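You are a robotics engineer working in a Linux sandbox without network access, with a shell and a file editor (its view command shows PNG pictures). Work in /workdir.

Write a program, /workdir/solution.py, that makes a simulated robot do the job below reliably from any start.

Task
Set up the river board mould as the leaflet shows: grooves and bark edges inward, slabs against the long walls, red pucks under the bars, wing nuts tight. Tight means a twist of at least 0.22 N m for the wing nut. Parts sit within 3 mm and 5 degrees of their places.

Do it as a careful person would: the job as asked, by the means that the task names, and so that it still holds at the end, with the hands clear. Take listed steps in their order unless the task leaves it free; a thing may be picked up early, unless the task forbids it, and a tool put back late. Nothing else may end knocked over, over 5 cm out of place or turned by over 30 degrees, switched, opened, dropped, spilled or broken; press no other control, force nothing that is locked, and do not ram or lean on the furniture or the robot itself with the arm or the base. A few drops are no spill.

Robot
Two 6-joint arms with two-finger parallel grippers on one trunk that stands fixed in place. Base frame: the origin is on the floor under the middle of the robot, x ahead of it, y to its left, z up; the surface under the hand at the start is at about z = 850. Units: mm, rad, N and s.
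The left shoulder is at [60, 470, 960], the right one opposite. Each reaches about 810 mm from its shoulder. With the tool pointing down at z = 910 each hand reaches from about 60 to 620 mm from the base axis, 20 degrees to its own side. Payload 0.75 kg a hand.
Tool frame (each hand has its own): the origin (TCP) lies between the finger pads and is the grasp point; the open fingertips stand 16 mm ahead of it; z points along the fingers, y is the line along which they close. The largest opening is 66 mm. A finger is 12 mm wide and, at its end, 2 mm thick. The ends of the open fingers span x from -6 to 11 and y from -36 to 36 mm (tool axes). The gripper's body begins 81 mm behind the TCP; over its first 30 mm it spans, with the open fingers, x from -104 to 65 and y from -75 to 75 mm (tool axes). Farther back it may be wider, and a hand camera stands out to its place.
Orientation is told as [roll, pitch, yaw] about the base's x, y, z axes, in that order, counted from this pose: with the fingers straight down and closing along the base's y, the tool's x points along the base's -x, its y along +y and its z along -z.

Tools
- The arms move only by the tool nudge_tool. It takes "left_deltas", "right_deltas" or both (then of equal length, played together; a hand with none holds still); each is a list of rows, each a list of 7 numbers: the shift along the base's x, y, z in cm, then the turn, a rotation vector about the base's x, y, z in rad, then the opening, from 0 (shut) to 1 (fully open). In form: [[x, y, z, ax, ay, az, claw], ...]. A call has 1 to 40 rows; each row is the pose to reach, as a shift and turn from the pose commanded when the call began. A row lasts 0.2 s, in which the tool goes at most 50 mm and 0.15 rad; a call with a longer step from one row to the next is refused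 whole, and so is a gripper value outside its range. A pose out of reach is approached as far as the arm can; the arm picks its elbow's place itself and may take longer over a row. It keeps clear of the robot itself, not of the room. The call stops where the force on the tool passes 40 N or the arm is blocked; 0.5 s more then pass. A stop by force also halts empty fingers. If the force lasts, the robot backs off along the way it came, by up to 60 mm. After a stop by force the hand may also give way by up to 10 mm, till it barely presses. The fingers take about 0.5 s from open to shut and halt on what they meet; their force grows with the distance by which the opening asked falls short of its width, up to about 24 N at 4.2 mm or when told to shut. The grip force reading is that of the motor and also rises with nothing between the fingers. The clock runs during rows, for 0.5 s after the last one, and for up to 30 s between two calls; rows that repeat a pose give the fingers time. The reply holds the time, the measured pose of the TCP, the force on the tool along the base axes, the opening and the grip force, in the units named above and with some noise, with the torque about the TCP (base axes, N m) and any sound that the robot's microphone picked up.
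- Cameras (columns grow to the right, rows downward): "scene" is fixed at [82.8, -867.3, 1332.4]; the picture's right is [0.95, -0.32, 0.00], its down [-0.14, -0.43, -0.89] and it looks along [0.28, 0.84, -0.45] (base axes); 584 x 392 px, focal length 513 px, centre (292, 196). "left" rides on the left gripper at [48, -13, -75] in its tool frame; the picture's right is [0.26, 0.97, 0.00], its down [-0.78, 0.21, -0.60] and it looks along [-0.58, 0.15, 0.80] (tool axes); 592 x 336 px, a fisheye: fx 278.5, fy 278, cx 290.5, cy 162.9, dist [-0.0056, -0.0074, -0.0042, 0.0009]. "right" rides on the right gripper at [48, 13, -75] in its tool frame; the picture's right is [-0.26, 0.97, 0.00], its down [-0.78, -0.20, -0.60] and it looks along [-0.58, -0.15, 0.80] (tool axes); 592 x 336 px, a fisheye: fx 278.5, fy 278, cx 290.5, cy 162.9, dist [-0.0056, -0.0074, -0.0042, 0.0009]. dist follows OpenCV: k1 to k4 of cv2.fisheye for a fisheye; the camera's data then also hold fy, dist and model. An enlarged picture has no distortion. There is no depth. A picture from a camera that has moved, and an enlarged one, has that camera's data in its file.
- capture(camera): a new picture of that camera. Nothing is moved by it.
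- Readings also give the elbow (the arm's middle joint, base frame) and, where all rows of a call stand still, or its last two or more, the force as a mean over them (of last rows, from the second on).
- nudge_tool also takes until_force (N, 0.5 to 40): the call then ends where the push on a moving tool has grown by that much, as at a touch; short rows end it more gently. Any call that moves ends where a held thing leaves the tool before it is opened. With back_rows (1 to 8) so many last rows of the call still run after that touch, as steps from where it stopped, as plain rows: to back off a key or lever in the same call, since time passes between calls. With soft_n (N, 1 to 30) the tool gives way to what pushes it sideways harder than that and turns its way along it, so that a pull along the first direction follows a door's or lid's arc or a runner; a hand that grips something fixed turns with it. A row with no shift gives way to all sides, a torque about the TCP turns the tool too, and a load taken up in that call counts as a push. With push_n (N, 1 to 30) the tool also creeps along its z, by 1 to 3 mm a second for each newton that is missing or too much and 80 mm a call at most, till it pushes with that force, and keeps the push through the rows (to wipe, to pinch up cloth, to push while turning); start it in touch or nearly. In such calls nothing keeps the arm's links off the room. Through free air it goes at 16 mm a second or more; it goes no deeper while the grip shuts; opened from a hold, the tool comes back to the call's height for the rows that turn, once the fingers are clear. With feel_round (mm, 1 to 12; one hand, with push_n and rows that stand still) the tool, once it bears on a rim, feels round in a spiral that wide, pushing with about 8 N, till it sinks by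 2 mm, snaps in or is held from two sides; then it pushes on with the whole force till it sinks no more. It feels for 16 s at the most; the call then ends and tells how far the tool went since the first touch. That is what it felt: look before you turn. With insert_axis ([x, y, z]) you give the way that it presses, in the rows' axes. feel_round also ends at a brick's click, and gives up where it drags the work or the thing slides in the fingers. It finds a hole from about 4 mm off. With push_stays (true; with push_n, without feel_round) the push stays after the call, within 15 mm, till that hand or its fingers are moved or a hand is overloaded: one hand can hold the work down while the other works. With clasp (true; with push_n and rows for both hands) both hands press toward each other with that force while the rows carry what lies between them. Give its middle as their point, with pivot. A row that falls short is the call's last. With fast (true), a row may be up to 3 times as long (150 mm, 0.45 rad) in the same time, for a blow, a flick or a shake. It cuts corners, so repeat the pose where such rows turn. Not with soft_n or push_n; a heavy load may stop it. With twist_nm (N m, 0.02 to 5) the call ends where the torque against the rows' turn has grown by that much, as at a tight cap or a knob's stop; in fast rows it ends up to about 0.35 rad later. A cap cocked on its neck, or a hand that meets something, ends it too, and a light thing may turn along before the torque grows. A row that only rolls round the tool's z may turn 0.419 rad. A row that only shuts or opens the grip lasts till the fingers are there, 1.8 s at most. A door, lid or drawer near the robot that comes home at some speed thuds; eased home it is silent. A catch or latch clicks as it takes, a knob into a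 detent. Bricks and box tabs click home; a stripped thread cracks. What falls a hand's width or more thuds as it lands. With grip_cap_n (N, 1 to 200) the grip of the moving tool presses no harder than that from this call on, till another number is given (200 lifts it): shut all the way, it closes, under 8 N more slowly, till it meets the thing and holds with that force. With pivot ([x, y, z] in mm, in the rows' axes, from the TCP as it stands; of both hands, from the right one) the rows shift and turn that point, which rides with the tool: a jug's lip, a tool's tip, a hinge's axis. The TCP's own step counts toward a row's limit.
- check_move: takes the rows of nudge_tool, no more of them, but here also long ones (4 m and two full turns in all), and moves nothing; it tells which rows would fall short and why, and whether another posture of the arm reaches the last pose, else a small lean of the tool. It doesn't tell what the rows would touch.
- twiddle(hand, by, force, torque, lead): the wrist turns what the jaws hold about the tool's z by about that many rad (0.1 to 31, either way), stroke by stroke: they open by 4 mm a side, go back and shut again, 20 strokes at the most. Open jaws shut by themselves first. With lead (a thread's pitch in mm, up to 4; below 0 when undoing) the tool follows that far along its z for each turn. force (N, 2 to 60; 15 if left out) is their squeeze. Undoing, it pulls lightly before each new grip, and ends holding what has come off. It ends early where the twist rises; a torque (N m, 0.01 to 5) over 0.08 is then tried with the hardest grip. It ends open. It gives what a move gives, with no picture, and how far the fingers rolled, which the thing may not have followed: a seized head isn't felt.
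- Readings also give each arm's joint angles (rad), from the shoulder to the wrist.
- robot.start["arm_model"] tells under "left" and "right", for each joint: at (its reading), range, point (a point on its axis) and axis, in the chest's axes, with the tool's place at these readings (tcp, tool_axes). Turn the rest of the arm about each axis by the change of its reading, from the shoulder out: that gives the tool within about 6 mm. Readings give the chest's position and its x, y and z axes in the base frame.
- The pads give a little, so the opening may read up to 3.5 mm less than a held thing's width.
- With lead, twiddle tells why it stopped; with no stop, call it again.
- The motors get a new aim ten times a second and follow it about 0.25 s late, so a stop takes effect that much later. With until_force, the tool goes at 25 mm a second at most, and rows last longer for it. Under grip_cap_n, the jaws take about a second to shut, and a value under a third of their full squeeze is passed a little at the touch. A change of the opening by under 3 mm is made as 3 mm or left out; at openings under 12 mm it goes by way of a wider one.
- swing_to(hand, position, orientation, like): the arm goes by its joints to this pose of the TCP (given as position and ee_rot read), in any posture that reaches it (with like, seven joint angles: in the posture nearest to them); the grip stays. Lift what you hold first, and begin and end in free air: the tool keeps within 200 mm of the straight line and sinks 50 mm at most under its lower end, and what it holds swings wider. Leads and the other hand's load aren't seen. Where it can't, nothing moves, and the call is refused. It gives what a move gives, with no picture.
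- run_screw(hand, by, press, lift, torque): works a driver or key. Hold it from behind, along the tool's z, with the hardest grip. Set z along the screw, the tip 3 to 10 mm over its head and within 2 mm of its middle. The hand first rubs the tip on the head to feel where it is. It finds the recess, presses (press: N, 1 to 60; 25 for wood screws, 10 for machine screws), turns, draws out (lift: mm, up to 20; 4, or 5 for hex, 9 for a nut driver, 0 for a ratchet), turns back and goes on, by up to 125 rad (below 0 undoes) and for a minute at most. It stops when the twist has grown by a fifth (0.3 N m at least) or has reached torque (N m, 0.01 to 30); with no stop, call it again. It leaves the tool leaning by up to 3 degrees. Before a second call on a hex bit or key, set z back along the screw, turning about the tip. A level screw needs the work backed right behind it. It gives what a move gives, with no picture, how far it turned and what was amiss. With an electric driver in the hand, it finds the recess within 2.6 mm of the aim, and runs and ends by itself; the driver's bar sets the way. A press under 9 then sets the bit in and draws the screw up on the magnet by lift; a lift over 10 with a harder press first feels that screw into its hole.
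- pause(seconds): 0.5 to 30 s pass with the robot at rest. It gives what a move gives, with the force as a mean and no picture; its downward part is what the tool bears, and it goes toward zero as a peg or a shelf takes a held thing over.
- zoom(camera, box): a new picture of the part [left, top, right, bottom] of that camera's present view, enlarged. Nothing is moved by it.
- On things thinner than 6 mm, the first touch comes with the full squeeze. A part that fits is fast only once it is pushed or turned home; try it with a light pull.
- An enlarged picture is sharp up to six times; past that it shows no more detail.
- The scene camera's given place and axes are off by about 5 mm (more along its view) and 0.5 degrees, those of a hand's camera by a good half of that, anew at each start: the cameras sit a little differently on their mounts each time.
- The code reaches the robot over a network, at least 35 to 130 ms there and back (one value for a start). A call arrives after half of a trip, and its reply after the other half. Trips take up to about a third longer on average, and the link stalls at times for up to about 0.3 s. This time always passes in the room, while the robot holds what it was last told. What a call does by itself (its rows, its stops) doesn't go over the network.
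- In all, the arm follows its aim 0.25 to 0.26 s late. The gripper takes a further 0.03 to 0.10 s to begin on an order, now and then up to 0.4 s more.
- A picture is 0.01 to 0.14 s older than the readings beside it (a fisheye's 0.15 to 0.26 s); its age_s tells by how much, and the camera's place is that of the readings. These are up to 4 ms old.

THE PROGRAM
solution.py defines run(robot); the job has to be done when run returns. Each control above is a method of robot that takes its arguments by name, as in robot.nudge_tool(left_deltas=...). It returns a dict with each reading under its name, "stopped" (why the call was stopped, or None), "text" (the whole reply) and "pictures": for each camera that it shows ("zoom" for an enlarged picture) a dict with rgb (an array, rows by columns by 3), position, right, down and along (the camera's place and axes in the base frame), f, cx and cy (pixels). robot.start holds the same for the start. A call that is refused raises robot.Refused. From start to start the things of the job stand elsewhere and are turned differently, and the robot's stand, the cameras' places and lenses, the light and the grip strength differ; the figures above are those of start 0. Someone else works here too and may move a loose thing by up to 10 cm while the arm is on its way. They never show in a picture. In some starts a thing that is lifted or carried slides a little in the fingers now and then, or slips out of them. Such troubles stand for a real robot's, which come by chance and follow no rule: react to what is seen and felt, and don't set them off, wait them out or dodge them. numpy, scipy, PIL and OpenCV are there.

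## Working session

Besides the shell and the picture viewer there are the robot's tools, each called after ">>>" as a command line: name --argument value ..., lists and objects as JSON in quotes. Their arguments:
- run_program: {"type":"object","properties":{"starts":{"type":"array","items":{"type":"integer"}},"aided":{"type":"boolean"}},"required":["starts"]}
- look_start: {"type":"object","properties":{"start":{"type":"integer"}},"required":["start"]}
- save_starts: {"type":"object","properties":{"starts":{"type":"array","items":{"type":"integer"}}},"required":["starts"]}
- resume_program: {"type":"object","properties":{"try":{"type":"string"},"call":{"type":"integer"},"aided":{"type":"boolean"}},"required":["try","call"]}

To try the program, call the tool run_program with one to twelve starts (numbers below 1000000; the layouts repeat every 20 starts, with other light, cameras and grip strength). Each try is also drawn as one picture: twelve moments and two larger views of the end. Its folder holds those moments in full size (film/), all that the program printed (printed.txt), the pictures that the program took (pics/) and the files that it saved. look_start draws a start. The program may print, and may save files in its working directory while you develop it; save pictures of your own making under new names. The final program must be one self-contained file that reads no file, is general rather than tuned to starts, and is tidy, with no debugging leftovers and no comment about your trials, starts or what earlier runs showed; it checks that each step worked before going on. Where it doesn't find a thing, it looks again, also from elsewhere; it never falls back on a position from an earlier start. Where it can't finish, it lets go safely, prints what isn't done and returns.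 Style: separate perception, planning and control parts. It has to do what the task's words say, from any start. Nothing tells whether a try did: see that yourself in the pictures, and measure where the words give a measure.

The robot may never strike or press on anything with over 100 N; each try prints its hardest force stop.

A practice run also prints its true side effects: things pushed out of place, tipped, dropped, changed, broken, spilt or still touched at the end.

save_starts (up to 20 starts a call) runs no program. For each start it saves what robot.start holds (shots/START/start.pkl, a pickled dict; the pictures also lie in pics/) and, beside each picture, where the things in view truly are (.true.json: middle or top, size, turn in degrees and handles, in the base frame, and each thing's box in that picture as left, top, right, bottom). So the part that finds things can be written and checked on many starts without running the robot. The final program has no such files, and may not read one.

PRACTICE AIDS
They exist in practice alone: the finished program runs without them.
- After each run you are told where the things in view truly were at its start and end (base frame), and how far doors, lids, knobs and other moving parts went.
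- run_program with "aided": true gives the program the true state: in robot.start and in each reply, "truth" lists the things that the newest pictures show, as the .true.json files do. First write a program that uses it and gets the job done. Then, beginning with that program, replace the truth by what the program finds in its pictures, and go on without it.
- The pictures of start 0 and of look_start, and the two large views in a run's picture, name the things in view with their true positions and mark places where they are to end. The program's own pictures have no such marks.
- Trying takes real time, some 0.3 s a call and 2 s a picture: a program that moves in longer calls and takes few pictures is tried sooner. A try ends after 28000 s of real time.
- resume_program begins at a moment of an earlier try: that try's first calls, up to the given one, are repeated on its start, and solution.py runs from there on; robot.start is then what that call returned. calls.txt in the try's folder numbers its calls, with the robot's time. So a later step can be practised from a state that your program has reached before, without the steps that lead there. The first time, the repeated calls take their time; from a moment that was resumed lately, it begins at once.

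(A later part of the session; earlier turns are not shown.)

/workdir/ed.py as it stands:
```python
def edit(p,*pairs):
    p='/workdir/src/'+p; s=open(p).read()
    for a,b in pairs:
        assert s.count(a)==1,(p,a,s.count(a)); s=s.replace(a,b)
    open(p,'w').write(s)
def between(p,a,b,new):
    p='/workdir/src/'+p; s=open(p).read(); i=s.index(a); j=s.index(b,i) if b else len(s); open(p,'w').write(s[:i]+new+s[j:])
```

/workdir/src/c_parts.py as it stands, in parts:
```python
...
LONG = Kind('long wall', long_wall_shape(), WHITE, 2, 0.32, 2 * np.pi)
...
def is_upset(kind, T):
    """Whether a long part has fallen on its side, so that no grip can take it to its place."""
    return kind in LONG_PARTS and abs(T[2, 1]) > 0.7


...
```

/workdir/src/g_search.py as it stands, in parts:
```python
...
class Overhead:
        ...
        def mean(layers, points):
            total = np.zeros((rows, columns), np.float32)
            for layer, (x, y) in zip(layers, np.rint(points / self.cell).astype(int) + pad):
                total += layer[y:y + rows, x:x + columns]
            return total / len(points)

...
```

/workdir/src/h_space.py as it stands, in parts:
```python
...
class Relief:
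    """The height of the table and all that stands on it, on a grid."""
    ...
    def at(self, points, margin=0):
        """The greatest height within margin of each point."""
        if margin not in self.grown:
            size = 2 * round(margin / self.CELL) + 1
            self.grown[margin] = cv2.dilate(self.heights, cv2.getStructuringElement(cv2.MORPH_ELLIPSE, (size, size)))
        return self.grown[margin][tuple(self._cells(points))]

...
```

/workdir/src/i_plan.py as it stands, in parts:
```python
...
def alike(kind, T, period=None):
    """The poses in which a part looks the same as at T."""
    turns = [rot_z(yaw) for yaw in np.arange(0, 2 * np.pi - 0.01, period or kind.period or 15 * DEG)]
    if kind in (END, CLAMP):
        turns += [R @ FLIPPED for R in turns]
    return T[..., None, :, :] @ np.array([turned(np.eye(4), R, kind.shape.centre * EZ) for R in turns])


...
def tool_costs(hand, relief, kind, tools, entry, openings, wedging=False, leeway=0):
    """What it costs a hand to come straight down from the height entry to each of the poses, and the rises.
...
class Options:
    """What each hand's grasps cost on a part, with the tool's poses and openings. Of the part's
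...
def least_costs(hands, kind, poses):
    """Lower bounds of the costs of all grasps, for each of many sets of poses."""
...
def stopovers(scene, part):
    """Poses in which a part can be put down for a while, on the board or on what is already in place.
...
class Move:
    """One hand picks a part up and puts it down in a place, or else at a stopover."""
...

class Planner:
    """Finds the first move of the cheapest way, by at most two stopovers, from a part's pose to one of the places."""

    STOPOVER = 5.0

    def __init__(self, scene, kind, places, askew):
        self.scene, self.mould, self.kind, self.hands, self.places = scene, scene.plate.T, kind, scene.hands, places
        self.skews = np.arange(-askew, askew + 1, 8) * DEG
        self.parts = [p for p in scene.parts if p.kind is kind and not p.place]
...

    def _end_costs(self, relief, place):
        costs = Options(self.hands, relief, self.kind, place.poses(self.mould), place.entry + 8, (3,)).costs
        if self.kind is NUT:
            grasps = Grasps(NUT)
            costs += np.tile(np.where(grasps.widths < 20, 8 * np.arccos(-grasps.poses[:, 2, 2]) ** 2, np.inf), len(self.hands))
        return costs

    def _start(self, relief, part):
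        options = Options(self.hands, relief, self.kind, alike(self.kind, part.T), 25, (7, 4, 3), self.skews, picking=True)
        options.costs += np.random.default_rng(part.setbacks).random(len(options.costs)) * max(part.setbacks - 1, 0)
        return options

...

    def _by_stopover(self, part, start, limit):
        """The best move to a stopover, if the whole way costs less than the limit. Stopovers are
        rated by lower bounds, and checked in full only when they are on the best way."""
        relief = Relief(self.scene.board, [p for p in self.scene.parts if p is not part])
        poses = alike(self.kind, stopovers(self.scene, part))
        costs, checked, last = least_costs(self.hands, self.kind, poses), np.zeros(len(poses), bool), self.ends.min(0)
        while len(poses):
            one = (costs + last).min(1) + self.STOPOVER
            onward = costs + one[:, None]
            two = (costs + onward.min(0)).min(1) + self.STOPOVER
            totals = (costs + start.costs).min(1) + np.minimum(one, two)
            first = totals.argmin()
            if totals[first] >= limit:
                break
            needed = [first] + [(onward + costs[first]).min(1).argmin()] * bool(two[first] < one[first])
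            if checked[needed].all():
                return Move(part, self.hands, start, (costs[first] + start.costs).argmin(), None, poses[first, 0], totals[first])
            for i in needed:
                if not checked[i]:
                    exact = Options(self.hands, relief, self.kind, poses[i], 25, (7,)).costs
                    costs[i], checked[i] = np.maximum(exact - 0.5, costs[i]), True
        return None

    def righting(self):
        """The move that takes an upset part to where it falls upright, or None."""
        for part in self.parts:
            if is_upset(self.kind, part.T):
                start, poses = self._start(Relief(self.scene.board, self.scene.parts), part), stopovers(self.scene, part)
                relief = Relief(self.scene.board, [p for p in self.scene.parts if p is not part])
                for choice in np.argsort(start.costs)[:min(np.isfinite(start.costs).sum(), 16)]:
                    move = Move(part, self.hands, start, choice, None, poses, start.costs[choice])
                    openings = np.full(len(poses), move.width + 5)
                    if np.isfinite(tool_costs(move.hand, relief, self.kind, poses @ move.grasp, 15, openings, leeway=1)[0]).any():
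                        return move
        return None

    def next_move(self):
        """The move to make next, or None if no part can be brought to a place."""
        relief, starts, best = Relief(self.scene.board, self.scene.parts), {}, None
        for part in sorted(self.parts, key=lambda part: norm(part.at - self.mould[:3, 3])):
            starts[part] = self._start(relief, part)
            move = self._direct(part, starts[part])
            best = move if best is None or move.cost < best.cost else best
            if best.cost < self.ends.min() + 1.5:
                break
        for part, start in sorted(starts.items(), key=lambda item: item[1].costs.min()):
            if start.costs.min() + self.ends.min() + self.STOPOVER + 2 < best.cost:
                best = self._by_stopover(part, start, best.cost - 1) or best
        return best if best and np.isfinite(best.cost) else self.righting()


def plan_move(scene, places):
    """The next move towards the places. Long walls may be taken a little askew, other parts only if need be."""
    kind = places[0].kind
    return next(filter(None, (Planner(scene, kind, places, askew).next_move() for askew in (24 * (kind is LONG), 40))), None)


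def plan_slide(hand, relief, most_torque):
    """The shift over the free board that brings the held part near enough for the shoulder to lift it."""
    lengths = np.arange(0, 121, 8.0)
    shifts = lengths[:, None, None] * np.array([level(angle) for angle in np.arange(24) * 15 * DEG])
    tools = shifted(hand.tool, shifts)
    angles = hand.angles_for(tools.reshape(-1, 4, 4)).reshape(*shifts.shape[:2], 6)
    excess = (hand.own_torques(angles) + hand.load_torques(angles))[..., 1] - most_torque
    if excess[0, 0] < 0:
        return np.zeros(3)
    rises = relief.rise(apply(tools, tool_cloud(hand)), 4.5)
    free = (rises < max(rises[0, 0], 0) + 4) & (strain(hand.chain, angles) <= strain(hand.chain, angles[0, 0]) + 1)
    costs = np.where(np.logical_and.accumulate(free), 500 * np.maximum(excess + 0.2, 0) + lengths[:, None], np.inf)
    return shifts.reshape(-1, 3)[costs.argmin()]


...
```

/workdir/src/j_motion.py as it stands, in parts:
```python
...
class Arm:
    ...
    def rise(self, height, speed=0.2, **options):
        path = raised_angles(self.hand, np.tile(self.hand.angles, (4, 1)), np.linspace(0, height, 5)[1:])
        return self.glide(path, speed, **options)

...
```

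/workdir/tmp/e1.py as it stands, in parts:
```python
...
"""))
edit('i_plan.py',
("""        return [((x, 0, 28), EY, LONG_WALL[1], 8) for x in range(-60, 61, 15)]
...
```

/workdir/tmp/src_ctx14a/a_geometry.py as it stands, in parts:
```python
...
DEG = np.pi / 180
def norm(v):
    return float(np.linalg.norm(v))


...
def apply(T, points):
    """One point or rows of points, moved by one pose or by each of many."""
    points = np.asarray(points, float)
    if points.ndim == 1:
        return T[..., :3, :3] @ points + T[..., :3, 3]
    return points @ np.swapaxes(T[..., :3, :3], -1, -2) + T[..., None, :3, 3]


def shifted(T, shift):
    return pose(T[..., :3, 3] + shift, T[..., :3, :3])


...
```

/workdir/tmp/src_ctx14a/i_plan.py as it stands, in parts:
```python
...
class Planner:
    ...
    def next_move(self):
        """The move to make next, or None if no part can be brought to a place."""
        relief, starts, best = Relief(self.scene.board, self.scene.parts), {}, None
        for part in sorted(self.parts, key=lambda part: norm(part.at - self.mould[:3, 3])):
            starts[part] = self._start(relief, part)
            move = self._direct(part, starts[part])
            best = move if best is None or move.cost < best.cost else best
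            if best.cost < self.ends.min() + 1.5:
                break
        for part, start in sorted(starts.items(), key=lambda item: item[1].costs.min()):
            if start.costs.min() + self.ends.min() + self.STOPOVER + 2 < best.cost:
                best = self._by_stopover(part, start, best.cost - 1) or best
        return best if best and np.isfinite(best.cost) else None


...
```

```bash
cd /workdir; cat src/l_work.py
```

```text
from k_survey import *
# ======================================================================================
# Control 3: looking, travelling, picking up and putting down
# ======================================================================================


class Lost(Setback):
    """A part isn't where it was thought to be."""

    def __init__(self, part):
        super().__init__(f'lost sight of the {part.name}')
        self.part = part

    def __reduce__(self):  # dev
        return Lost, (self.part,)  # dev


def squared_up(grip, point, closing, play):
    """A part's pose in the tool's frame once the pads have centred it and turned it square, but for
    some play about its length."""
    closing, point = grip[:3, :3] @ closing, apply(grip, point)
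    turn = rotvec(rot_between(closing, EY * np.sign(closing[1])))
    turn -= grip[:3, 0] * np.clip(turn @ grip[:3, 0], -play, play)
    return shifted(turned(grip, rot(turn), point), -EY * point[1])


def slack(part, size):
    """The covariance and pivot of a step that a part may have made, in the fingers or on what it stands on."""
    if part.hand:
        turns = [0.4 if part.kind is LONG else 0.1, 1.5 if part.shape.big else 3, 0.1]
        return spread(np.array([1.2, 0.03, 1.2]) * size, np.array(turns) * size), TIP
    return spread([size, size, 0], [0, 0, size * 50 / part.shape.radius]), apply(part.T, part.shape.centre)


def slips(part, far=False):
    """Larger steps that a part is apt to make, in its own frame: turns and slides in the fingers, or a nut's spin."""
    if not part.hand:
        return pose(R=axis_turns(2, np.arange(0, 180, 9 if part.kind is NUT and part.T[2, 2] > 0.9 and not far else 180) * DEG))
    if far:
        rolls, swings, shifts = (0,), np.array([-32, -20, -10, 10, 20, 32]), box_corners((0,), (0,), (-7, 0, 7))
    else:
        rolls = (0, 7, -7, 14, -14) if part.kind is LONG else (0,)
        swings, shifts = np.array([0, 6, -6, 12, -12, 20, -20]), np.zeros((1, 3))
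    turns = [rot(np.array([roll, swing, 0]) * DEG) for swing in swings * (1 if part.shape.big else 2) for roll in rolls]
    grips = [shifted(turned(part.grip, R, TIP), step) for R in turns for step in shifts]
    return inv(part.grip) @ np.array([*grips, *shifted(part.grip, box_corners((-5, 0, 5), (0,), (-6, 0, 5)) * (2 if far else 1))])


class Worker:
    def __init__(self, scene, arms):
        self.scene, self.arms, self.plate = scene, {arm.hand: arm for arm in arms}, scene.plate
        self.taken_at, self.taken_width, self.mould_checked, self.supports = None, 0, False, {}

    def relief(self):
        return Relief(self.scene.board, [part for part in self.scene.parts if not part.hand])

    def jostled(self, size):
        """Allow for the mould's having been pushed by about size mm."""
        self.scene.loosen(self.plate, *slack(self.plate, size))
        for part in self.scene.parts:
            if part.place and WAYS[part.kind].play > 1:
                self.scene.loosen(part, *slack(part, min(size / 4, 0.3)))
            elif part.place and part.shape.big:
                self.scene.fix(part, self.plate, part.place, self.plate.T @ part.seat, WAYS[part.kind].play)

    def unsettle(self, part, size):
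        """Allow for a part's having moved by about size mm. What sits firmly in the mould takes that along."""
        covariance, pivot = slack(part, size)
        if part.place and WAYS[part.kind].play < 1:
            self.scene.loosen(self.plate, *slack(self.plate, size))
            covariance = spread(0, [0, 0, 2.5 * size * (part.kind is NUT)])
        self.scene.loosen(part, covariance, pivot)

    def loaded_arm(self):
        return next((arm for arm in self.arms.values() if arm.hand.part), None)

    def fitted(self, shot, part):
        """A fit without the other parts that the shot doesn't bear out, and the support of the given part."""
        fit = self.scene.fit(shot, fingers=shot.opening > 5, wide=True)
        fit.supports = {p: evenly_supported(fit, twin) for p, twin in fit.twins.items() if fit.support(twin)[1] >= 12}
        astray = [fit.twins[p] for p, support in fit.supports.items() if support < 0.25 and p is not part]
        fit.supports = {p: support for p, support in fit.supports.items() if fit.support(fit.twins[p])[1] >= 40}
        if astray:
            fit.leave_out(astray)
        trace('   fit', shot.hand.name, np.round(fit.support(), 2), fit.strayed()[:6] * [1, 1, 1, 57, 57, 57], [f'{p.name} {s:.2f}' for p, s in fit.supports.items()])
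        return fit, evenly_supported(fit, fit.twins[part]) if part in fit.twins else 0.0

    def glance(self, arm):
        """Learn from a wide picture, and return it."""
        shot = arm.shoot_wide()
        fit = self.fitted(shot, arm.hand.part)[0]
        if fit.support()[0] > 0.45:
            self.supports = fit.supports
            self.scene.accept(fit)
        else:
            self.supports = {part: 0 for part in fit.supports if part.place or part is self.plate}
        snapshot(shot.refresh(), self.scene.parts + shot.screens, 'look')
        return shot

    def mould_support(self):
        """How well the last wide picture bore the mould out."""
        return np.mean([support for part, support in self.supports.items()
                        if part is self.plate or part.place and part.shape.big] or [1])

    def missed(self, supports):
        """The loose parts that pictures with these supports should have shown, and didn't."""
        return [part for part in self.scene.parts if supports.get(part, 1) < 0.25 and not part.place and part is not self.plate]

    def sight_mould(self, arm):
        """See that the mould is where it is thought to be, before the held part comes down on it."""
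        checked, self.mould_checked = self.mould_checked, False
        for size, height in ((0, 0), (5, 0), (5, 70)):
            if size:
                self.jostled(size)
            if height:
                arm.rise(height)
            self.glance(arm)
            trace('   mould', round(self.mould_support(), 2))
            if self.mould_support() > (0.35 if checked else 0.5):
                return
        raise Lost(self.plate)

    def likeliest_slip(self, shot, part, T, steps):
        """The slip from the pose T after which the shot bears a part out best."""
        others, supports = [p for p in self.scene.parts if p is not part], []
        covariance, pivot = slack(part, 1.5)
        axes = own_axes(part.hand.tool) @ lever(pivot, part.grip[:3, 3]) if part.hand else lever(pivot, part.at)
        for step in steps:
            body = Body(part.name, part.shape, T @ step)
            fit = Fit([shot], [body], [body], axes @ covariance @ axes.T + spread(0.2, 0.1), others).settle((5, 2))
            supports.append(evenly_supported(fit, body))
        trace('   slips', np.round(supports, 2))
        return steps[np.argmax(supports)]

    def observe(self, arm, part, size, points=None, least=0.4):
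        """Learn from a picture of a part that may have moved by about size mm. Where that doesn't
        fit, wider steps and slips are tried. Returns whether the part was seen."""
        corners = apply(part.T, part.shape.corners)
        shot = arm.shoot(corners if points is None else np.vstack([corners, points]), 110)
        before, grip, was, best = self.scene.catch_up(shot), part.grip, part.T, None
        good = 0.6 if part.kind is NUT else 0.66
        stages = (size, None, good), (2, slips(part), good), (4, None, least + 0.05), (2, slips(part, far=True), 0)
        for size, steps, enough in stages:
            if steps is not None and len(steps) == 1:
                continue
            step = np.eye(4) if steps is None else self.likeliest_slip(shot, part, best[0].twins.get(part, part).T, steps)
            self.scene.covariance, part.T, part.grip = before.copy(), was @ step, grip @ step if part.hand else None
            self.unsettle(part, size)
            if size > 3:
                self.scene.loosen_hand(arm.hand, spread(0.8, 0.2))
            if size > 3 and part.hand:
                self.scene.loosen(part, spread([0, 1, 0], [3, 0, 1]), TIP)
            fit, support = self.fitted(shot, part)
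            if best is None or support > best[1] + (0.15 if part.hand and steps is not None else 0.1):
                best = fit, support, self.scene.covariance, part.T, part.grip
            if best[1] > enough:
                break
        fit, support, self.scene.covariance, part.T, part.grip = best
        if support > least:
            self.supports = fit.supports
            self.scene.accept(fit)
            trace('   saw', part.name, round(support, 2), step_between(was, part.T) * [1, 1, 1, 57, 57, 57])
        snapshot(shot.refresh(), self.scene.parts + shot.screens, 'see')
        return support > least

    def travel(self, arm, goal, opening=None, gap=22):
        """Go over everything to the joint angles goal, once the other arm is out of the way."""
        relief = self.relief()
        for other in self.arms.values():
            if other is not arm and not other.parked:
                self.park(other)
        arm.anchor()
        arm.claw = arm.claw if opening is None else opening / FULL_OPENING
        arm.glide(route(arm.hand, relief, goal, tool_cloud(arm.hand, opening), gap), 0.55 if arm.hand.part else 0.75, hold=2)

    def park(self, arm):
        arm.park(route(arm.hand, self.relief(), arm.parking, tool_cloud(arm.hand))[:-1])

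    def hover_height(self, arm, tool, opening, gap):
        return max(self.relief().rise(apply(tool, tool_cloud(arm.hand, opening)), 9), 0) + gap

    def hover(self, arm, tool, opening, gap):
        """The joint angles at which the tool is clear of everything, over the given pose."""
        return raised_angles(arm.hand, arm.hand.angles_for(tool), self.hover_height(arm, tool, opening, gap))

    def pick(self, move):
        arm, hand, part = self.arms[move.hand], move.hand, move.part
        small = not part.shape.big
        self.travel(arm, self.hover(arm, part.T @ move.grasp, move.opening, 22), move.opening)
        expected = part.T
        if not self.observe(arm, part, 0.7, least=max(0.52 - 0.1 * part.setbacks, 0.28)):
            raise Lost(part)
        if norm(step_between(expected, part.T) * np.repeat([1, part.shape.radius * bool(part.kind.period)], 3)) > 6:
            raise Setback('the part lies otherwise than planned for')
        if part.setbacks < 2 and self.missed(self.supports):
            raise Lost(self.missed(self.supports)[0])
        tool = part.T @ turned(move.grasp, rot_z(0 if part.kind.period else -step_between(expected, part.T)[5]), np.zeros(3))
        fingers = apply(tool, gripper_clouds(round(move.opening))[0])
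        grounded = part.kind is WASHER and fingers[:, 2].min() > part.at[2] - 1.2
        if grounded:
            tool = shifted(tool, (part.at - fingers[fingers[:, 2] < fingers[:, 2].min() + 0.9].mean(0)) * [1, 1, 0])
        height = self.hover_height(arm, tool, move.opening, 12)
        arm.home_in(hand.tool_at(self.hover(arm, tool, move.opening, 12)), 2.5, height=7, tries=4)
        arm.through([lifted(tool, 1)])
        if not arm.home_in(tool, 1.2 if small else 2.0, height=1.5 if small else 2.5, tries=5):
            trace('   blocked')
            raise Lost(part)
        if grounded:
            arm.press(lambda: arm.misses(tool, TIP)[2] + 1, 2.5)
        skew = np.arcsin(min(norm(np.cross(part.T[:3, :3] @ move.closing, hand.tool[:3, 1])), 1)) / DEG
        arm.set_opening(0)
        trace('   shut', hand.opening, move.width, 'skew', round(skew, 1))
        if abs(hand.opening - move.width + 0.5) > 3.5:
            arm.set_opening(move.opening)
            raise Lost(part)
        play = (6 + 3 * max(hand.opening - move.width - 0.2, 0)) * DEG if skew > 5 else 0
        self.scene.attach(part, hand, squared_up(inv(hand.tool) @ part.T, move.point, move.closing, play))
        wobble = 1.5 if small else 0.4
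        shifts, turns = [1 + skew / 15, 0.4, 1 + skew / 12], [wobble + skew / 7, 1 + skew / 10, wobble + skew / 20]
        self.scene.loosen(part, spread(shifts, turns), TIP)
        self.taken_at, self.taken_width = hand.tool, hand.opening
        slide = plan_slide(hand, self.relief(), SHOULDER_TORQUE - 0.15 * part.setbacks)
        if slide.any():
            trace('   slide in', slide)
            arm.relax()
            arm.through([shifted(hand.tool, slide)], 0.15, free=False)
        arm.bearing, self.taken_at = True, hand.tool
        arm.rise(max(height + 10, self.hover_height(arm, hand.tool, None, 12) * slide.any()))
        self.check_load(arm, 1)

    def holds(self, arm):
        return abs(arm.hand.opening - self.taken_width) < 5

    def check_load(self, arm, slip, points=None):
        """See how the held part sits, as it may have slid in the fingers."""
        part = arm.hand.part
        if not self.holds(arm) or not self.observe(arm, part, slip, points):
            raise Lost(part)

    def put(self, place, stopovers=None):
        """Put the held part in its place, or else down in one of the given poses."""
        arm = self.loaded_arm()
        hand, part = arm.hand, arm.hand.part
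        way, entry = WAYS[part.kind], place.entry if place else 10
        poses = place.poses(self.plate.T) if place else alike(part.kind, stopovers).reshape(-1, 4, 4)
        T, cost = best_release(hand, self.relief(), poses, entry + 5)
        trace('   release cost', cost)
        if not np.isfinite(cost):
            raise Setback('the grip does not suit the place')
        local = inv(self.plate.T) @ T
        targets = apply(lifted(T, entry), way.keys)
        over = hand.tool_at(self.hover(arm, T @ inv(part.grip), None, 18))
        if place:
            over = lookout(hand, over, targets)
        self.travel(arm, self.hover(arm, over, None, max(0, 18 + self.relief().rise(apply(over, tool_cloud(hand)), 9))))
        self.check_load(arm, 1, targets)
        if place:
            self.sight_mould(arm)
        if place and part.kind is not PUCK:
            self.lead_in(arm, place, local)
        else:
            height = self.finger_room(hand, self.plate.T @ local) + 3
            tool = lifted(self.plate.T @ local, height + 1) @ inv(part.grip)
            arm.through([hand.tool_at(self.hover(arm, tool, None, 10)), lifted(tool, 3)])
            self.check_load(arm, 0.3)
            tool = lifted(self.plate.T @ local, height) @ inv(part.grip)
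            arm.home_in(tool, way.tolerance if place else 2.5, apply(part.grip, way.keys), 1.7, 8)
        self.set_down(arm, local, way.fall if place else 6)
        self.let_go(arm, place, local)

    def finger_room(self, hand, T):
        """How far the held part has to stay over the pose T, for the fingers to have room to open."""
        fingers = apply(T @ inv(hand.part.grip), gripper_clouds(round(hand.opening + 7))[0])
        return np.clip(self.relief().rise(fingers, 1.5) + 1, 0, 12)

    def sinking(self, arm, T):
        """How far both ends of the held part are below where they would be at the pose T."""
        part = arm.hand.part
        misses = arm.misses(T @ inv(part.grip), apply(part.grip, WAYS[part.kind].keys))
        trace('      misses', misses.ravel())
        return misses[:, 2].min()

    def lead_in(self, arm, place, local):
        """Start the held part into its place."""
        hand, part, way = arm.hand, arm.hand.part, WAYS[arm.hand.part.kind]

        def entry():
            return lifted(self.plate.T @ local, place.entry)

        def tool(row, signs):
            return way.pose(entry(), row, *signs) @ inv(part.grip)

        choices = sorted(itertools.product((1, -1), repeat=2),
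                         key=lambda signs: strain(hand.chain, hand.angles_for(tool(way.start, signs))))
        for attempt in range(3 if len(way.steps) else 5):
            signs = choices[(attempt + 3 * part.setbacks) // 2 % 3]
            arm.through([hand.tool_at(self.hover(arm, tool(way.start, signs), None, 6)), lifted(tool(way.start, signs), 2)])
            self.check_load(arm, 0.3)
            arm.home_in(tool(way.start, signs), way.tolerance, apply(part.grip, way.keys), tries=8)
            if len(way.steps):
                self.wedge_in(arm, way, functools.partial(tool, signs=signs))
            else:
                self.peg_in(arm, entry())
            self.jostled(0.7)
            self.check_load(arm, 1)
            if self.sinking(arm, entry()) > (8 if len(way.steps) else 3):
                return
            arm.relax()
            arm.rise(max(self.sinking(arm, entry()), 0) + 12)
            self.check_load(arm, 1)
        raise Setback('found no way in')

    def peg_in(self, arm, entry):
        """Press the held part lightly on the studs, and rub it round on them if it doesn't sink."""
        sinking, step = functools.partial(self.sinking, arm, entry), 3 if arm.hand.part.kind is WASHER else 4.5
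        if not arm.press(sinking, step, 4.5):
            pressed = arm.hand.tool_at(arm.aim)
            arm.through([*shifted(pressed, np.array(SPIRAL)), lifted(pressed, -1)], 0.06, free=False, hold=2)
            if sinking() > 2:
                arm.press(sinking, step, 4.5)

    def wedge_in(self, arm, way, tool):
        """Dip one corner of the held part into the gap, slide it up to the sides, and level it."""
        row = way.start
        for step in way.steps:
            if step[2:].any():
                row = row + step
                arm.through([tool(row)], 0.08, free=False)
            else:
                row = row + unit(step) * arm.slide(unit((tool(row + step) - tool(row))[:3, 3]), norm(step))

    def set_down(self, arm, local, early):
        """Lower the held part straight down to the height of the pose local in the mould's frame, or as
        far as the fingers can go with it. It may come to rest so many mm early."""
        hand, part, T = arm.hand, arm.hand.part, self.plate.T @ local
        tilted = part.kind in (WASHER, NUT)
        T = stepped(T, step_between(T, part.T) * [1, 1, 0, tilted, tilted, 1])
        T, last = lifted(T, self.finger_room(hand, T)), -np.inf
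        if part.kind is not PUCK:
            arm.through([T @ inv(part.grip)], 0.15, free=False)
        arm.bearing = False
        for depth in (1, 4, 7, 10):
            if part.kind is PUCK:
                arm.dip(-self.sinking(arm, T))
            else:
                arm.through([lifted(T, -depth) @ inv(part.grip)], 0.1, free=False)
            if self.sinking(arm, T) <= -early:
                self.check_load(arm, 1)
            sunk = self.sinking(arm, T)
            if sunk > -1.5 or -early < sunk < last + 0.7:
                return
            last = sunk
        raise Setback('the part does not go down')

    def let_go(self, arm, place, local):
        """Open the fingers and see how the part stands. One that is left to tip over has to be found anew."""
        hand, part = arm.hand, arm.hand.part
        arm.relax()
        self.scene.detach(part)
        self.scene.set_level(part, self.plate.T @ local)
        self.jostled(0.4)
        if place:
            play, T = WAYS[part.kind].play, self.plate.T @ local
            T = T if part.shape.big else pose(T[:3, 3], part.T[:3, :3])
            self.scene.fix(part, self.plate, place, part.T if play > 1 else T, play)
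        arm.set_opening(hand.opening + 7)
        if np.abs(local[2, :3]).max() < 0.99:
            arm.through([hand.tool @ pose((0, 0, -30))])
            raise Lost(part)
        arm.rise(self.hover_height(arm, hand.tool, None, 25))
        if not self.observe(arm, part, 0 if place else 1.5):
            raise Lost(part)
        trace('   placed', step_between(local, inv(self.plate.T) @ part.T) * [1, 1, 1, 57, 57, 57])

    def on_stud(self, part):
        local = apply(inv(self.plate.T), part.at)
        return part.kind in (WASHER, NUT) and norm(np.abs(local[:2]) - [STUD_X, STUD_Y]) < 3 and local[2] < STUD_TOP - 4

    def put_back(self, arm):
        """Let go of a part whose pose in the fingers isn't known, low over the spot that it was taken from.
        A washer's peg is no place for that."""
        hand, part = arm.hand, arm.hand.part
        tool = lifted(self.taken_at, 3 if part.shape.big else 9)
        if part.kind is WASHER:
            tool = plan_spill(hand, self.relief(), self.scene.board)
        self.travel(arm, self.hover(arm, tool, None, 30), gap=22 + part.shape.radius / 4)
        arm.home_in(hand.tool_at(self.hover(arm, tool, None, 30)), 4, height=10, tries=2)
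        arm.through([tool], 0.1)
        self.drop(arm)

    def drop(self, arm):
        """Open the fingers and take it that the hand is empty."""
        self.scene.detach(arm.hand.part)
        arm.bearing = False
        arm.set_opening(max(arm.hand.opening + 8, 14))
        arm.rise(50)

    def push(self, slab):
        """Push a slab towards its long wall, with shut fingers at its bark."""
        plan = plan_push(self.scene.hands, self.relief(), self.plate.T, slab)
        if plan is None:
            raise Setback('no hand reaches the bark')
        hand, tool, direction, gap, away = plan
        arm, grip = self.arms[hand], inv(slab.T) @ tool
        self.travel(arm, self.hover(arm, tool, 50, 18), 50)
        if not self.observe(arm, slab, 0.3):
            raise Lost(slab)
        tool = slab.T @ grip
        arm.set_opening(0)
        arm.home_in(hand.tool_at(self.hover(arm, tool, 0, 10)), 2.5, height=7, tries=4)
        arm.through([tool])
        arm.home_in(tool, 2.5, height=2.5, tries=3)
        origin = hand.tool[:3, 3]
        arm.slide(direction, gap + away + 4, lag=5.5, first=gap + away - 6)
        pushed = (hand.tool[:3, 3] - origin) @ direction
        arm.through([shifted(hand.tool, -4 * direction)])
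        arm.rise(self.hover_height(arm, hand.tool, 50, 25))
        arm.set_opening(50)
        left = np.clip(gap + away - 6 - pushed, 0.3, gap)
        self.scene.fix(slab, self.plate, slab.place, self.plate.T @ shifted(slab.place.T, unit(slab.place.offset) * left), 1.5)
        self.jostled(1.2)
        if not self.observe(arm, slab, 1):
            raise Lost(slab)
        trace('   pushed', pushed, slab_gaps(self.plate.T, slab))
```

```bash
cd /workdir; cat ed.py | head -30; ls runs/047_start0/*.ck runs/047_start1/*.ck | head -20; cat drive.py; cat offl.py; cat tmp/o112.py; sed -n 1,70p src/h_space.py
```

```text
def edit(p,*pairs):
    p='/workdir/src/'+p; s=open(p).read()
    for a,b in pairs:
        assert s.count(a)==1,(p,a,s.count(a)); s=s.replace(a,b)
    open(p,'w').write(s)
def between(p,a,b,new):
    p='/workdir/src/'+p; s=open(p).read(); i=s.index(a); j=s.index(b,i) if b else len(s); open(p,'w').write(s[:i]+new+s[j:])
runs/047_start0/c104.ck
runs/047_start0/c67.ck
runs/047_start0/c99.ck
runs/047_start1/c127.ck
runs/047_start1/c144.ck
runs/047_start1/c171.ck
runs/047_start1/c188.ck
runs/047_start1/c217.ck
runs/047_start1/c234.ck
runs/047_start1/c261.ck
runs/047_start1/c279.ck
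runs/047_start1/c306.ck
runs/047_start1/c323.ck
runs/047_start1/c351.ck
runs/047_start1/c369.ck
runs/047_start1/c399.ck
runs/047_start1/c417.ck
runs/047_start1/c443.ck
runs/047_start1/c460.ck
runs/047_start1/c488.ck
from harness import *
from o_job import *
def setup(robot):
    robot=Bot(robot); L.ck=lambda n,o: save(f'c{L.calls}',o); return robot
def limit(first,n,in_a_row=0):
    complete=Job.complete
    def some(self,places):
        i=self.steps.index(places)
        if i==first and in_a_row: self.recover(places,in_a_row)
        if first<=i<n: complete(self,places)
    Job.complete=some
def fresh(robot,n=7):
    limit(0,n); Job(setup(robot)).run()
def again(robot,path,n=7):
    job,places,in_a_row=load('/workdir/runs/'+path,setup(robot))
    upgrade(job)
    limit(job.steps.index(places),n,in_a_row); Job.begin=lambda s:None; job.run()
def upgrade(job):
    for p in job.scene.parts:
        if not hasattr(p,'seat'): p.seat=inv(job.scene.plate.T)@p.T if p.place else None
    for a in job.arms:
        for k,v in dict(adrift=True,anchored_bias=a.bias,haste=1.0).items():
            if not hasattr(a,k): setattr(a,k,v)
"""Offline scenes from the pictures of runs that have no log."""
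import sys,json; sys.path.insert(0,'/workdir')
from drive import *
from PIL import Image
class Dummy:
    def __init__(s,hand): s.hand=hand; s.chain=hand.chain; s.parked=False
def scene_of(start,T,upto,yaw=-95.9,at=(378,25.5)):
    sc=Scene(pickle.load(open(f'/workdir/shots/{start}/start.pkl','rb')))
    sc.plate=sc.add(Part(BASE_PLATE,T),spread([2,2,0.3],[0.1,0.1,1])); sc.board_on_plate=inv(T)@pose((*at,879),rot_z(yaw*DEG))
    steps=leaflet()
    for p in list(itertools.chain(*steps))[:upto]:
        part=sc.add(Part(p.kind,T@p.T),spread(1,1)); sc.fix(part,sc.plate,p,T@p.T,WAYS[p.kind].play)
    os.makedirs('/workdir/tmp/w/snap',exist_ok=True); os.chdir('/workdir/tmp/w'); L.out=sys.stdout; L.snap=snap; L.t0=time.time()
    return sc,Worker(sc,[Dummy(h) for h in sc.hands]),steps
def shot_of(sc,run,n,hand,opening=66):
    d=json.load(open(f'/workdir/runs/{run}/pics/{n}_zoom.json')); d['rgb']=np.array(Image.open(f'/workdir/runs/{run}/pics/{n}_zoom.png').convert('RGB'))
    for k in('position','right','down','along'): d[k]=np.array(d[k])
    h=sc.hands[hand]; h.angles=h.chain.inverse(pose_from_picture(d)@inv(h.given_mount)); h.opening=opening; L.calls=n
    return Shot(h,d)
def calibrate(w,shots,rounds=2):
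    sc=w.scene
    for r in range(rounds):
        for s in shots:
            s.hand.angles=s.angles
            if r==0: sc.accept(sc.fit(s,[],fingers=True,wide=True),False)
            for k in range(2-r):
                f=sc.fit(s,fingers=True,wide=True); sc.accept(f,r>0)
            if r: print(np.round(f.support(),2),end=' ')
    print(sc.plate.at,heading(sc.plate.T[:3,0])/DEG)
import sys; sys.path.insert(0,'/workdir')
from offl import *
sc,w,steps=scene_of(112,pose((377,26,879),rot_z(-96.2*DEG)),5)
shots=[shot_of(sc,'044_start112',n,0) for n in (355,357,359,362,364,366,368)]
calibrate(w,shots); L.out=open(os.devnull,'w')
F=Finder(w); region=np.c_[circle(135,16,(420,200)),np.zeros(16)]
for some in (shots[1:3],shots[3:5],shots[1:]):
    t=time.time()
    res=F.where_it_shows(ASH_SLAB,region,[s.refresh() for s in some])
    print([(round(s,2),apply(b.T,ASH_SLAB.shape.centre).round(),round(heading(b.T[:3,0])/DEG)) for s,b in sorted(res,key=lambda r:-r[0])[:4]],time.time()-t)
from g_search import *
# ======================================================================================
# Planning 1: free space, reach, routes and places to look from
# ======================================================================================

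BOARD_TOP, TABLE_TOP = -PLATE_HEIGHT, -PLATE_HEIGHT - BOARD_THICKNESS
FURNITURE = solid_shape(box_corners(*BOARD, (TABLE_TOP, BOARD_TOP)),
                        *(extruded(circle(radius, 10, centre), BOARD_TOP, BOARD_TOP + height)
                          for centre in PEGS for radius, height in PEG_STEPS))
KEEP_OUT = solid_shape(np.vstack([box_corners((-200, 300), (256, 520), (TABLE_TOP,)),
                                  box_corners((-200, 300), (405, 520), (300,))]),
                       box_corners((610, 800), (-150, 400), (TABLE_TOP, 150)),
                       box_corners((-950, -770), (-150, 400), (TABLE_TOP, 150)))


class Relief:
    """The height of the table and all that stands on it, on a grid."""

    CELL, LOW, SIZE = 1.5, np.array([90.0, -850.0]), (480, 1200)

    def __init__(self, board, bodies):
        self.heights = np.full(self.SIZE, board[2, 3] + TABLE_TOP, np.float32)
        self.grown, self.board_top = {0: self.heights}, board[2, 3] + BOARD_TOP
        for shape, T in [(FURNITURE, board), (KEEP_OUT, board), *((body.shape, body.T) for body in bodies)]:
            for solid in shape.solids:
                self._draw(solid, T)

    def _cells(self, points):
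        return np.array([np.clip((points[..., i] - self.LOW[i]) / self.CELL + 0.5, 0, self.SIZE[i] - 1).astype(np.int32)
                         for i in (0, 1)])

    def _draw(self, solid, T):
        corners = apply(T, solid.corners)
        low, high = self._cells(corners.min(0)), self._cells(corners.max(0)) + 1
        xs, ys = ((np.arange(a, b) * self.CELL + start).astype(np.float32) for a, b, start in zip(low, high, self.LOW))
        xs, normals = xs[:, None], solid.normals @ T[:3, :3].T
        sides, planes = ConvexHull(corners[:, :2]).equations, np.c_[normals, solid.offsets + normals @ T[:3, 3]]
        inside = functools.reduce(np.logical_and, (a * xs + c < 0.3 - b * ys for a, b, c in sides.tolist()))
        tops = ((d - a * xs - b * ys) / c for a, b, c, d in planes.tolist() if c > 0.2)
        window = self.heights[low[0]:high[0], low[1]:high[1]]
        np.maximum(window, functools.reduce(np.minimum, tops), out=window, where=inside)

    def at(self, points, margin=0):
        """The greatest height within margin of each point."""
        if margin not in self.grown:
            size = 2 * round(margin / self.CELL) + 1
            self.grown[margin] = cv2.dilate(self.heights, cv2.getStructuringElement(cv2.MORPH_ELLIPSE, (size, size)))
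        return self.grown[margin][tuple(self._cells(points))]

    def rise(self, points, margin):
        """How far each cloud of points has to rise to be over all that lies within margin of it."""
        return (self.at(points, margin) - points[..., 2]).max(-1)


def fallen(kind, T, relief):
    """The pose in which a part comes to rest if it is let fall from T."""
    up = np.abs(T[2, :3]).argmax()
    centre = apply(T, kind.shape.centre)
    T = turned(T, rot_between(T[:3, up] * np.sign(T[2, up]), EZ), centre)
    points = apply(T, kind.shape.cloud)
    points[:, 2] = relief.at(points) - (points[:, 2] - points[:, 2].min())
    planes = ConvexHull(np.vstack([points, centre - 900 * EZ]), qhull_options='QJ').equations
    planes = np.vstack([planes[planes[:, 2] > 0.3], [0, 0, 1, -1e4]])
    heights = -(planes[:, :2] @ centre[:2] + planes[:, 3]) / planes[:, 2]
    T = turned(T, rot_between(EZ, planes[heights.argmin(), :3]), centre)
    return lifted(T, relief.rise(apply(T, kind.shape.cloud), 0))


def rested(kind, T, relief):
    """The pose in which a part that is seen at about T has to rest, and the doubts about its height and tilt.
```

```bash
cd /workdir; python3 - <<'EOF'
from ed import *
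between('i_plan.py','class Planner:','    def _end_costs','''def pick_options(hands, relief, part, askew):
    """What the grasps cost on a part where it lies, up to askew degrees off square. After setbacks, others get their turn."""
    skews = np.arange(-askew, askew + 1, 8) * DEG
    options = Options(hands, relief, part.kind, alike(part.kind, part.T), 25, (7, 4, 3), skews, picking=True)
    options.costs += np.random.default_rng(part.setbacks).random(len(options.costs)) * max(part.setbacks - 1, 0)
    return options


def in_the_way(scene, place):
    """The loose parts that lie where a part has to come down into the place."""
    cloud = apply(scene.plate.T @ shifted(place.T, np.outer((0, 1), place.offset)), place.kind.shape.cloud).reshape(-1, 3)
    near = [part for part in scene.parts if not part.place and part is not scene.plate
            and norm((part.at - cloud.mean(0))[:2]) < part.shape.radius + place.kind.shape.radius + 30]
    return [part for part in near if Relief(scene.board, [part]).rise(cloud, 0) > 3]


class Planner:
    """Finds the first move of the cheapest way, by at most two stopovers, from a part's pose to one of the places."""

    STOPOVER, OUT_OF_TURN = 5.0, 10.0

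    def __init__(self, scene, kind, places, askew):
        self.scene, self.mould, self.kind, self.hands, self.places = scene, scene.plate.T, kind, scene.hands, places
        self.parts, self.askew = [p for p in scene.parts if p.kind is kind and not p.place], askew
        relief = Relief(scene.board, [p for p in scene.parts if p not in self.parts])
        self.ends = np.array([self._end_costs(relief, place) for place in places])
        self.hindrances = [set(in_the_way(scene, place)) for place in places]

''')
between('i_plan.py','    def _start(self, relief, part):','    def _by_stopover','''    def _open_ends(self, part):
        """What the places cost for this part. One that lies in the way of a place goes first."""
        barred = np.array([bool(hindrances - {part}) for hindrances in self.hindrances])
        return self.ends + np.where(barred, np.inf, self.OUT_OF_TURN * barred.any())[:, None]

    def _direct(self, part, start):
        totals = self._open_ends(part) + np.where(start.skewed, np.inf, start.costs)
        place, choice = np.unravel_index(totals.argmin(), totals.shape)
        return Move(part, self.hands, start, choice, self.places[place], None, totals.min())

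''')
edit('i_plan.py',("""        costs, checked, last = least_costs(self.hands, self.kind, poses), np.zeros(len(poses), bool), self.ends.min(0)
""","""        costs, checked = least_costs(self.hands, self.kind, poses), np.zeros(len(poses), bool)
        last = self._open_ends(part).min(0)
"""),("starts[part] = self._start(relief, part)","starts[part] = pick_options(self.hands, relief, part, self.askew)"),
("return best if best and np.isfinite(best.cost) else self.righting()","return best if best and np.isfinite(best.cost) else None"))
between('i_plan.py','    def righting(self):','    def next_move','')
between('i_plan.py','def plan_move(scene, places):','def plan_slide','''def plan_aside(scene, part, below):
    """A move that takes a part to any stopover lower than the given height, or None."""
    poses, others = stopovers(scene, part), Relief(scene.board, [p for p in scene.parts if p is not part])
    poses = poses[apply(poses, part.shape.corners)[..., 2].min(1) < below]
    targets = alike(part.kind, poses).reshape(-1, 4, 4)
    for askew in (0, 40):
        start = pick_options(scene.hands, Relief(scene.board, scene.parts), part, askew)
        for choice in np.argsort(start.costs)[:min(np.isfinite(start.costs).sum(), 16)]:
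            move = Move(part, scene.hands, start, choice, None, poses, start.costs[choice])
            openings = np.full(len(targets), move.width + 5)
            if np.isfinite(tool_costs(move.hand, others, part.kind, targets @ move.grasp, 15, openings, leeway=1)[0]).any():
                return move
    return None


def plan_move(scene, places):
    """The next move towards the places, or None. An upset part is righted first. Long walls may be taken
    a little askew, other parts only if need be. Failing all that, what lies in the way is taken off the mould."""
    kind, floor = places[0].kind, scene.plate.at[2]
    upset = [part for part in scene.parts if part.kind is kind and is_upset(kind, part.T)]
    moves = itertools.chain((plan_aside(scene, part, floor + 2) for part in upset),
                            (Planner(scene, kind, places, askew).next_move() for askew in (24 * (kind is LONG), 40)),
                            (plan_aside(scene, part, floor - 2) for place in places for part in in_the_way(scene, place)))
    return next(filter(None, moves), None)


''')
EOF
grep -n "def is_upset" -A6 src/c_parts.py; grep -n "def shifted" -A6 src/a_geometry.py; grep -n "def apply" -A6 src/a_geometry.py; grep -n "def upset_guesses" -A22 src/g_search.py; grep -n "def add_found" -A22 src/*.py; cat harness.py | head -90
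```

```text
136:def is_upset(kind, T):
137-    """Whether a long part has fallen on its side, so that no grip can take it to its place."""
138-    return kind in LONG_PARTS and abs(T[2, 1]) > 0.7
139-
140-
141-# The gripper, in the tool's frame. A finger is a wedge that touches with its tip.
142-TIP = np.array([3.8, 0.0, 16.0])
71:def shifted(T, shift):
72-    return pose(T[..., :3, 3] + shift, T[..., :3, :3])
73-
74-
75-def lifted(T, height):
76-    return shifted(T, np.multiply.outer(height, EZ))
77-
63:def apply(T, points):
64-    """One point or rows of points, moved by one pose or by each of many."""
65-    points = np.asarray(points, float)
66-    if points.ndim == 1:
67-        return T[..., :3, :3] @ points + T[..., :3, 3]
68-    return points @ np.swapaxes(T[..., :3, :3], -1, -2) + T[..., None, :3, 3]
69-
176:def upset_guesses(kind, shots, region, levels, borne, most):
177-    """Poses in which a long part may lie on a side. It is sought as a block, and a slab may have its bark up."""
178-    (length, width, height), found = np.ptp(kind.shape.corners, axis=0), []
179-    for R in (ON_SIDE, ON_SIDE.T):
180-        look, tall = (DARK, 0.85 * width) if kind in SLABS and R is ON_SIDE else (kind.look, width)
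181-        block = Kind(kind.name, block_shape((length, height, tall), look), look, 1, 0, np.pi)
182-        found += [(score, T @ kind.resting(rot_z(yaw) @ R, 0)) for yaw in (0, np.pi)[:1 + (kind in SLABS)]
183-                  for score, T in flat_guesses(block, shots, region, levels, lambda T: borne(T @ kind.resting(R, 0)), most - 2)]
184-    return found
185-
186-
187-def sighted_template(shape, rest, eye, z):
188-    """The template of a shape at the pose rest, as the eye sees it against the level z."""
189-    def cast(points):
190-        return (eye + (points - eye) * (z - eye[2]) / (points[:, 2:] - eye[2]))[:, :2]
191-
192-    local_eye = apply(inv(rest), eye)
193-    seen = shape.seen_from(local_eye, rest[2, :3])[::2]
194-    seen = seen[~np.any([solid.hides(local_eye, seen[:, :3], -0.4) for solid in shape.solids], 0)]
195-    points, ahead, inside = (cast(apply(rest, seen[:, :3] + step)) for step in (0, seen[:, 3:6], -1.5 * unit(seen[:, 6:9])))
196-    return rest, points, unit((ahead - points)[:, ::-1] * [1, -1]), inside[::3]
197-
198-
src/h_space.py:83:def add_found(scene, kind, T):
src/h_space.py-84-    """Take a part that was just found into the scene. Most are known to lie flat."""
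src/h_space.py-85-    if kind in (LONG, CLAMP) and T[2, 2] < -0.5:
src/h_space.py-86-        T = turned(T, rot(T[:3, 1] * np.pi), apply(T, kind.shape.centre))
src/h_space.py-87-    height, tilt = (0.15, 0.05) if T[2, 2] > 0.9999 else (3, 4)
src/h_space.py-88-    if kind is END or is_upset(kind, T):
src/h_space.py-89-        T, height, tilt = rested(kind, T, Relief(scene.board, [part for part in scene.parts if not part.hand]))
src/h_space.py-90-    arm = lever(apply(T, kind.shape.centre), T[:3, 3])
src/h_space.py-91-    return scene.add(Part(kind, T), arm @ spread([4, 4, height], [tilt, tilt, 200 / kind.shape.radius]) @ arm.T)
src/h_space.py-92-
src/h_space.py-93-
src/h_space.py-94-@functools.lru_cache(maxsize=None)
src/h_space.py-95-def gripper_clouds(opening):
src/h_space.py-96-    """Points on the fingers, and on the rest of the gripper."""
src/h_space.py-97-    solids = [*gripper_shape(opening).solids, Solid(CAMERA_BODY)]
src/h_space.py-98-    fingers = np.vstack([solid.surface_points(6.0) for solid in solids[0:3:2]])
src/h_space.py-99-    rest = np.vstack([solid.surface_points(14.0) for solid in [solids[1], *solids[3:]]])
src/h_space.py-100-    return thinned(fingers, 2.0), thinned(rest[rest[:, 2] > -170], 7.0)
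src/h_space.py-101-
src/h_space.py-102-
src/h_space.py-103-def blade_cloud(opening):
src/h_space.py-104-    """Points on the fingers without their sloping flanks, which can wedge a loose thing aside."""
src/h_space.py-105-    x, y, z = gripper_clouds(opening)[0].T
"""Development harness: logging, call counting, checkpoints."""
import sys,os,time,pickle,copyreg,io,glob
sys.path[:0]=['/workdir',os.environ.get('SRC','/workdir/src')]
import devlog; from devlog import L,trace
import c_parts, numpy as np, cv2
KINDS={k.name:k for k in vars(c_parts).values() if isinstance(k,c_parts.Kind)}
class Bot:
    def __init__(s,robot):
        s.r=robot; s.start=robot.start; s.Refused=robot.Refused; s.last=robot.start
        L.out=open('log.txt','w'); L.t0=time.time(); L.snap=snap; L.rec=rec; L.ck=save; os.makedirs('snap',exist_ok=True)
    def __getattr__(s,name):
        f=getattr(s.r,name)
        def call(**k):
            r=f(**k); L.calls+=1; L.clock=r.get('clock',L.clock); s.last=r
            if name=='zoom': L.pics+=1
            with open('replies.pk','ab') as g: pickle.dump((L.calls,name,{**r,'pictures':{c:{**p,'rgb':cv2.imencode('.png',p['rgb'])[1]} for c,p in r.get('pictures',{}).items()}}),g)
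            if r.get('stopped'): trace('STOPPED',name,r['stopped'])
            t=r.get('text','')
            for w in ('sound','heard','thud','click','crack'):
                if w in t: trace('SOUND',[l for l in t.split('\n') if w in l][0][:200]); break
            return r
        return call
class P(pickle.Pickler):
    def persistent_id(s,o):
        if isinstance(o,(Bot,Replay)): return 'bot'
        if isinstance(o,c_parts.Kind) and o.name in KINDS: return 'kind:'+o.name
        for k in KINDS.values():
            if o is k.shape: return 'shape:'+k.name
    def reducer_override(s,o):
        if isinstance(o,np.ndarray) and o.ndim==3 and o.shape[0]>300 and o.dtype==np.float32:
            return (unpack,(cv2.imencode('.png',np.clip(o*256,0,65535).astype(np.uint16))[1].tobytes(),))
        return NotImplemented
def unpack(b): return cv2.imdecode(np.frombuffer(b,np.uint8),-1).astype(np.float32)/256
def save(name,obj):
    with open(f'{name}.ck','wb') as f: P(f).dump((L.calls,obj))
    trace('CK',name,'call',L.calls)
def load(path,bot=None):
    class U(pickle.Unpickler):
        def persistent_load(s,p):
            if p=='bot': return bot
            a,b=p.split(':'); return KINDS[b] if a=='kind' else KINDS[b].shape
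    L.calls,obj=U(open(path,'rb')).load(); return obj
def snap(shot,bodies,label='',others=()):
    from viz import draw
    im=draw(shot,list(bodies),list(others),label=f'{L.calls} {label}')
    cv2.imwrite(f'snap/{L.calls:04d}_{label.replace(" ","_")}.jpg',im,[cv2.IMWRITE_JPEG_QUALITY,90])
def rec(a):
    n=a.hand.name; r=a.reply
    with open('rec.txt','a') as f: print(L.calls,L.clock,int(n=='right'),*np.r_[a.command,a.hand.angles,a.bias,r[n+'_force'],r[n+'_moment'],a.hand.load_torques(a.hand.angles)*a.bearing].round(5),file=f)

class Replay:
    """Gives the recorded replies of a run, whatever is asked."""
    class Refused(Exception): pass
    class End(BaseException): pass
    def __init__(s,run,last=10**9):
        s.replies={}; s.end=last
        with open(f'/workdir/runs/{run}/replies.pk','rb') as f:
            while True:
                try: n,name,r=pickle.load(f)
                except EOFError: break
                s.replies[n]=(name,r)
    def reply(s,n):
        r=s.replies[n][1]
        return {**r,'pictures':{c:{**p,'rgb':cv2.imdecode(p['rgb'],-1)} for c,p in r['pictures'].items()}}
    def __getattr__(s,name):
        def call(**k):
            L.calls+=1
            if L.calls>s.end or L.calls not in s.replies or s.replies[L.calls][0]!=name: raise Replay.End(L.calls,name)
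            L.clock=s.replies[L.calls][1].get('clock',L.clock)
            return s.reply(L.calls)
        return call
```

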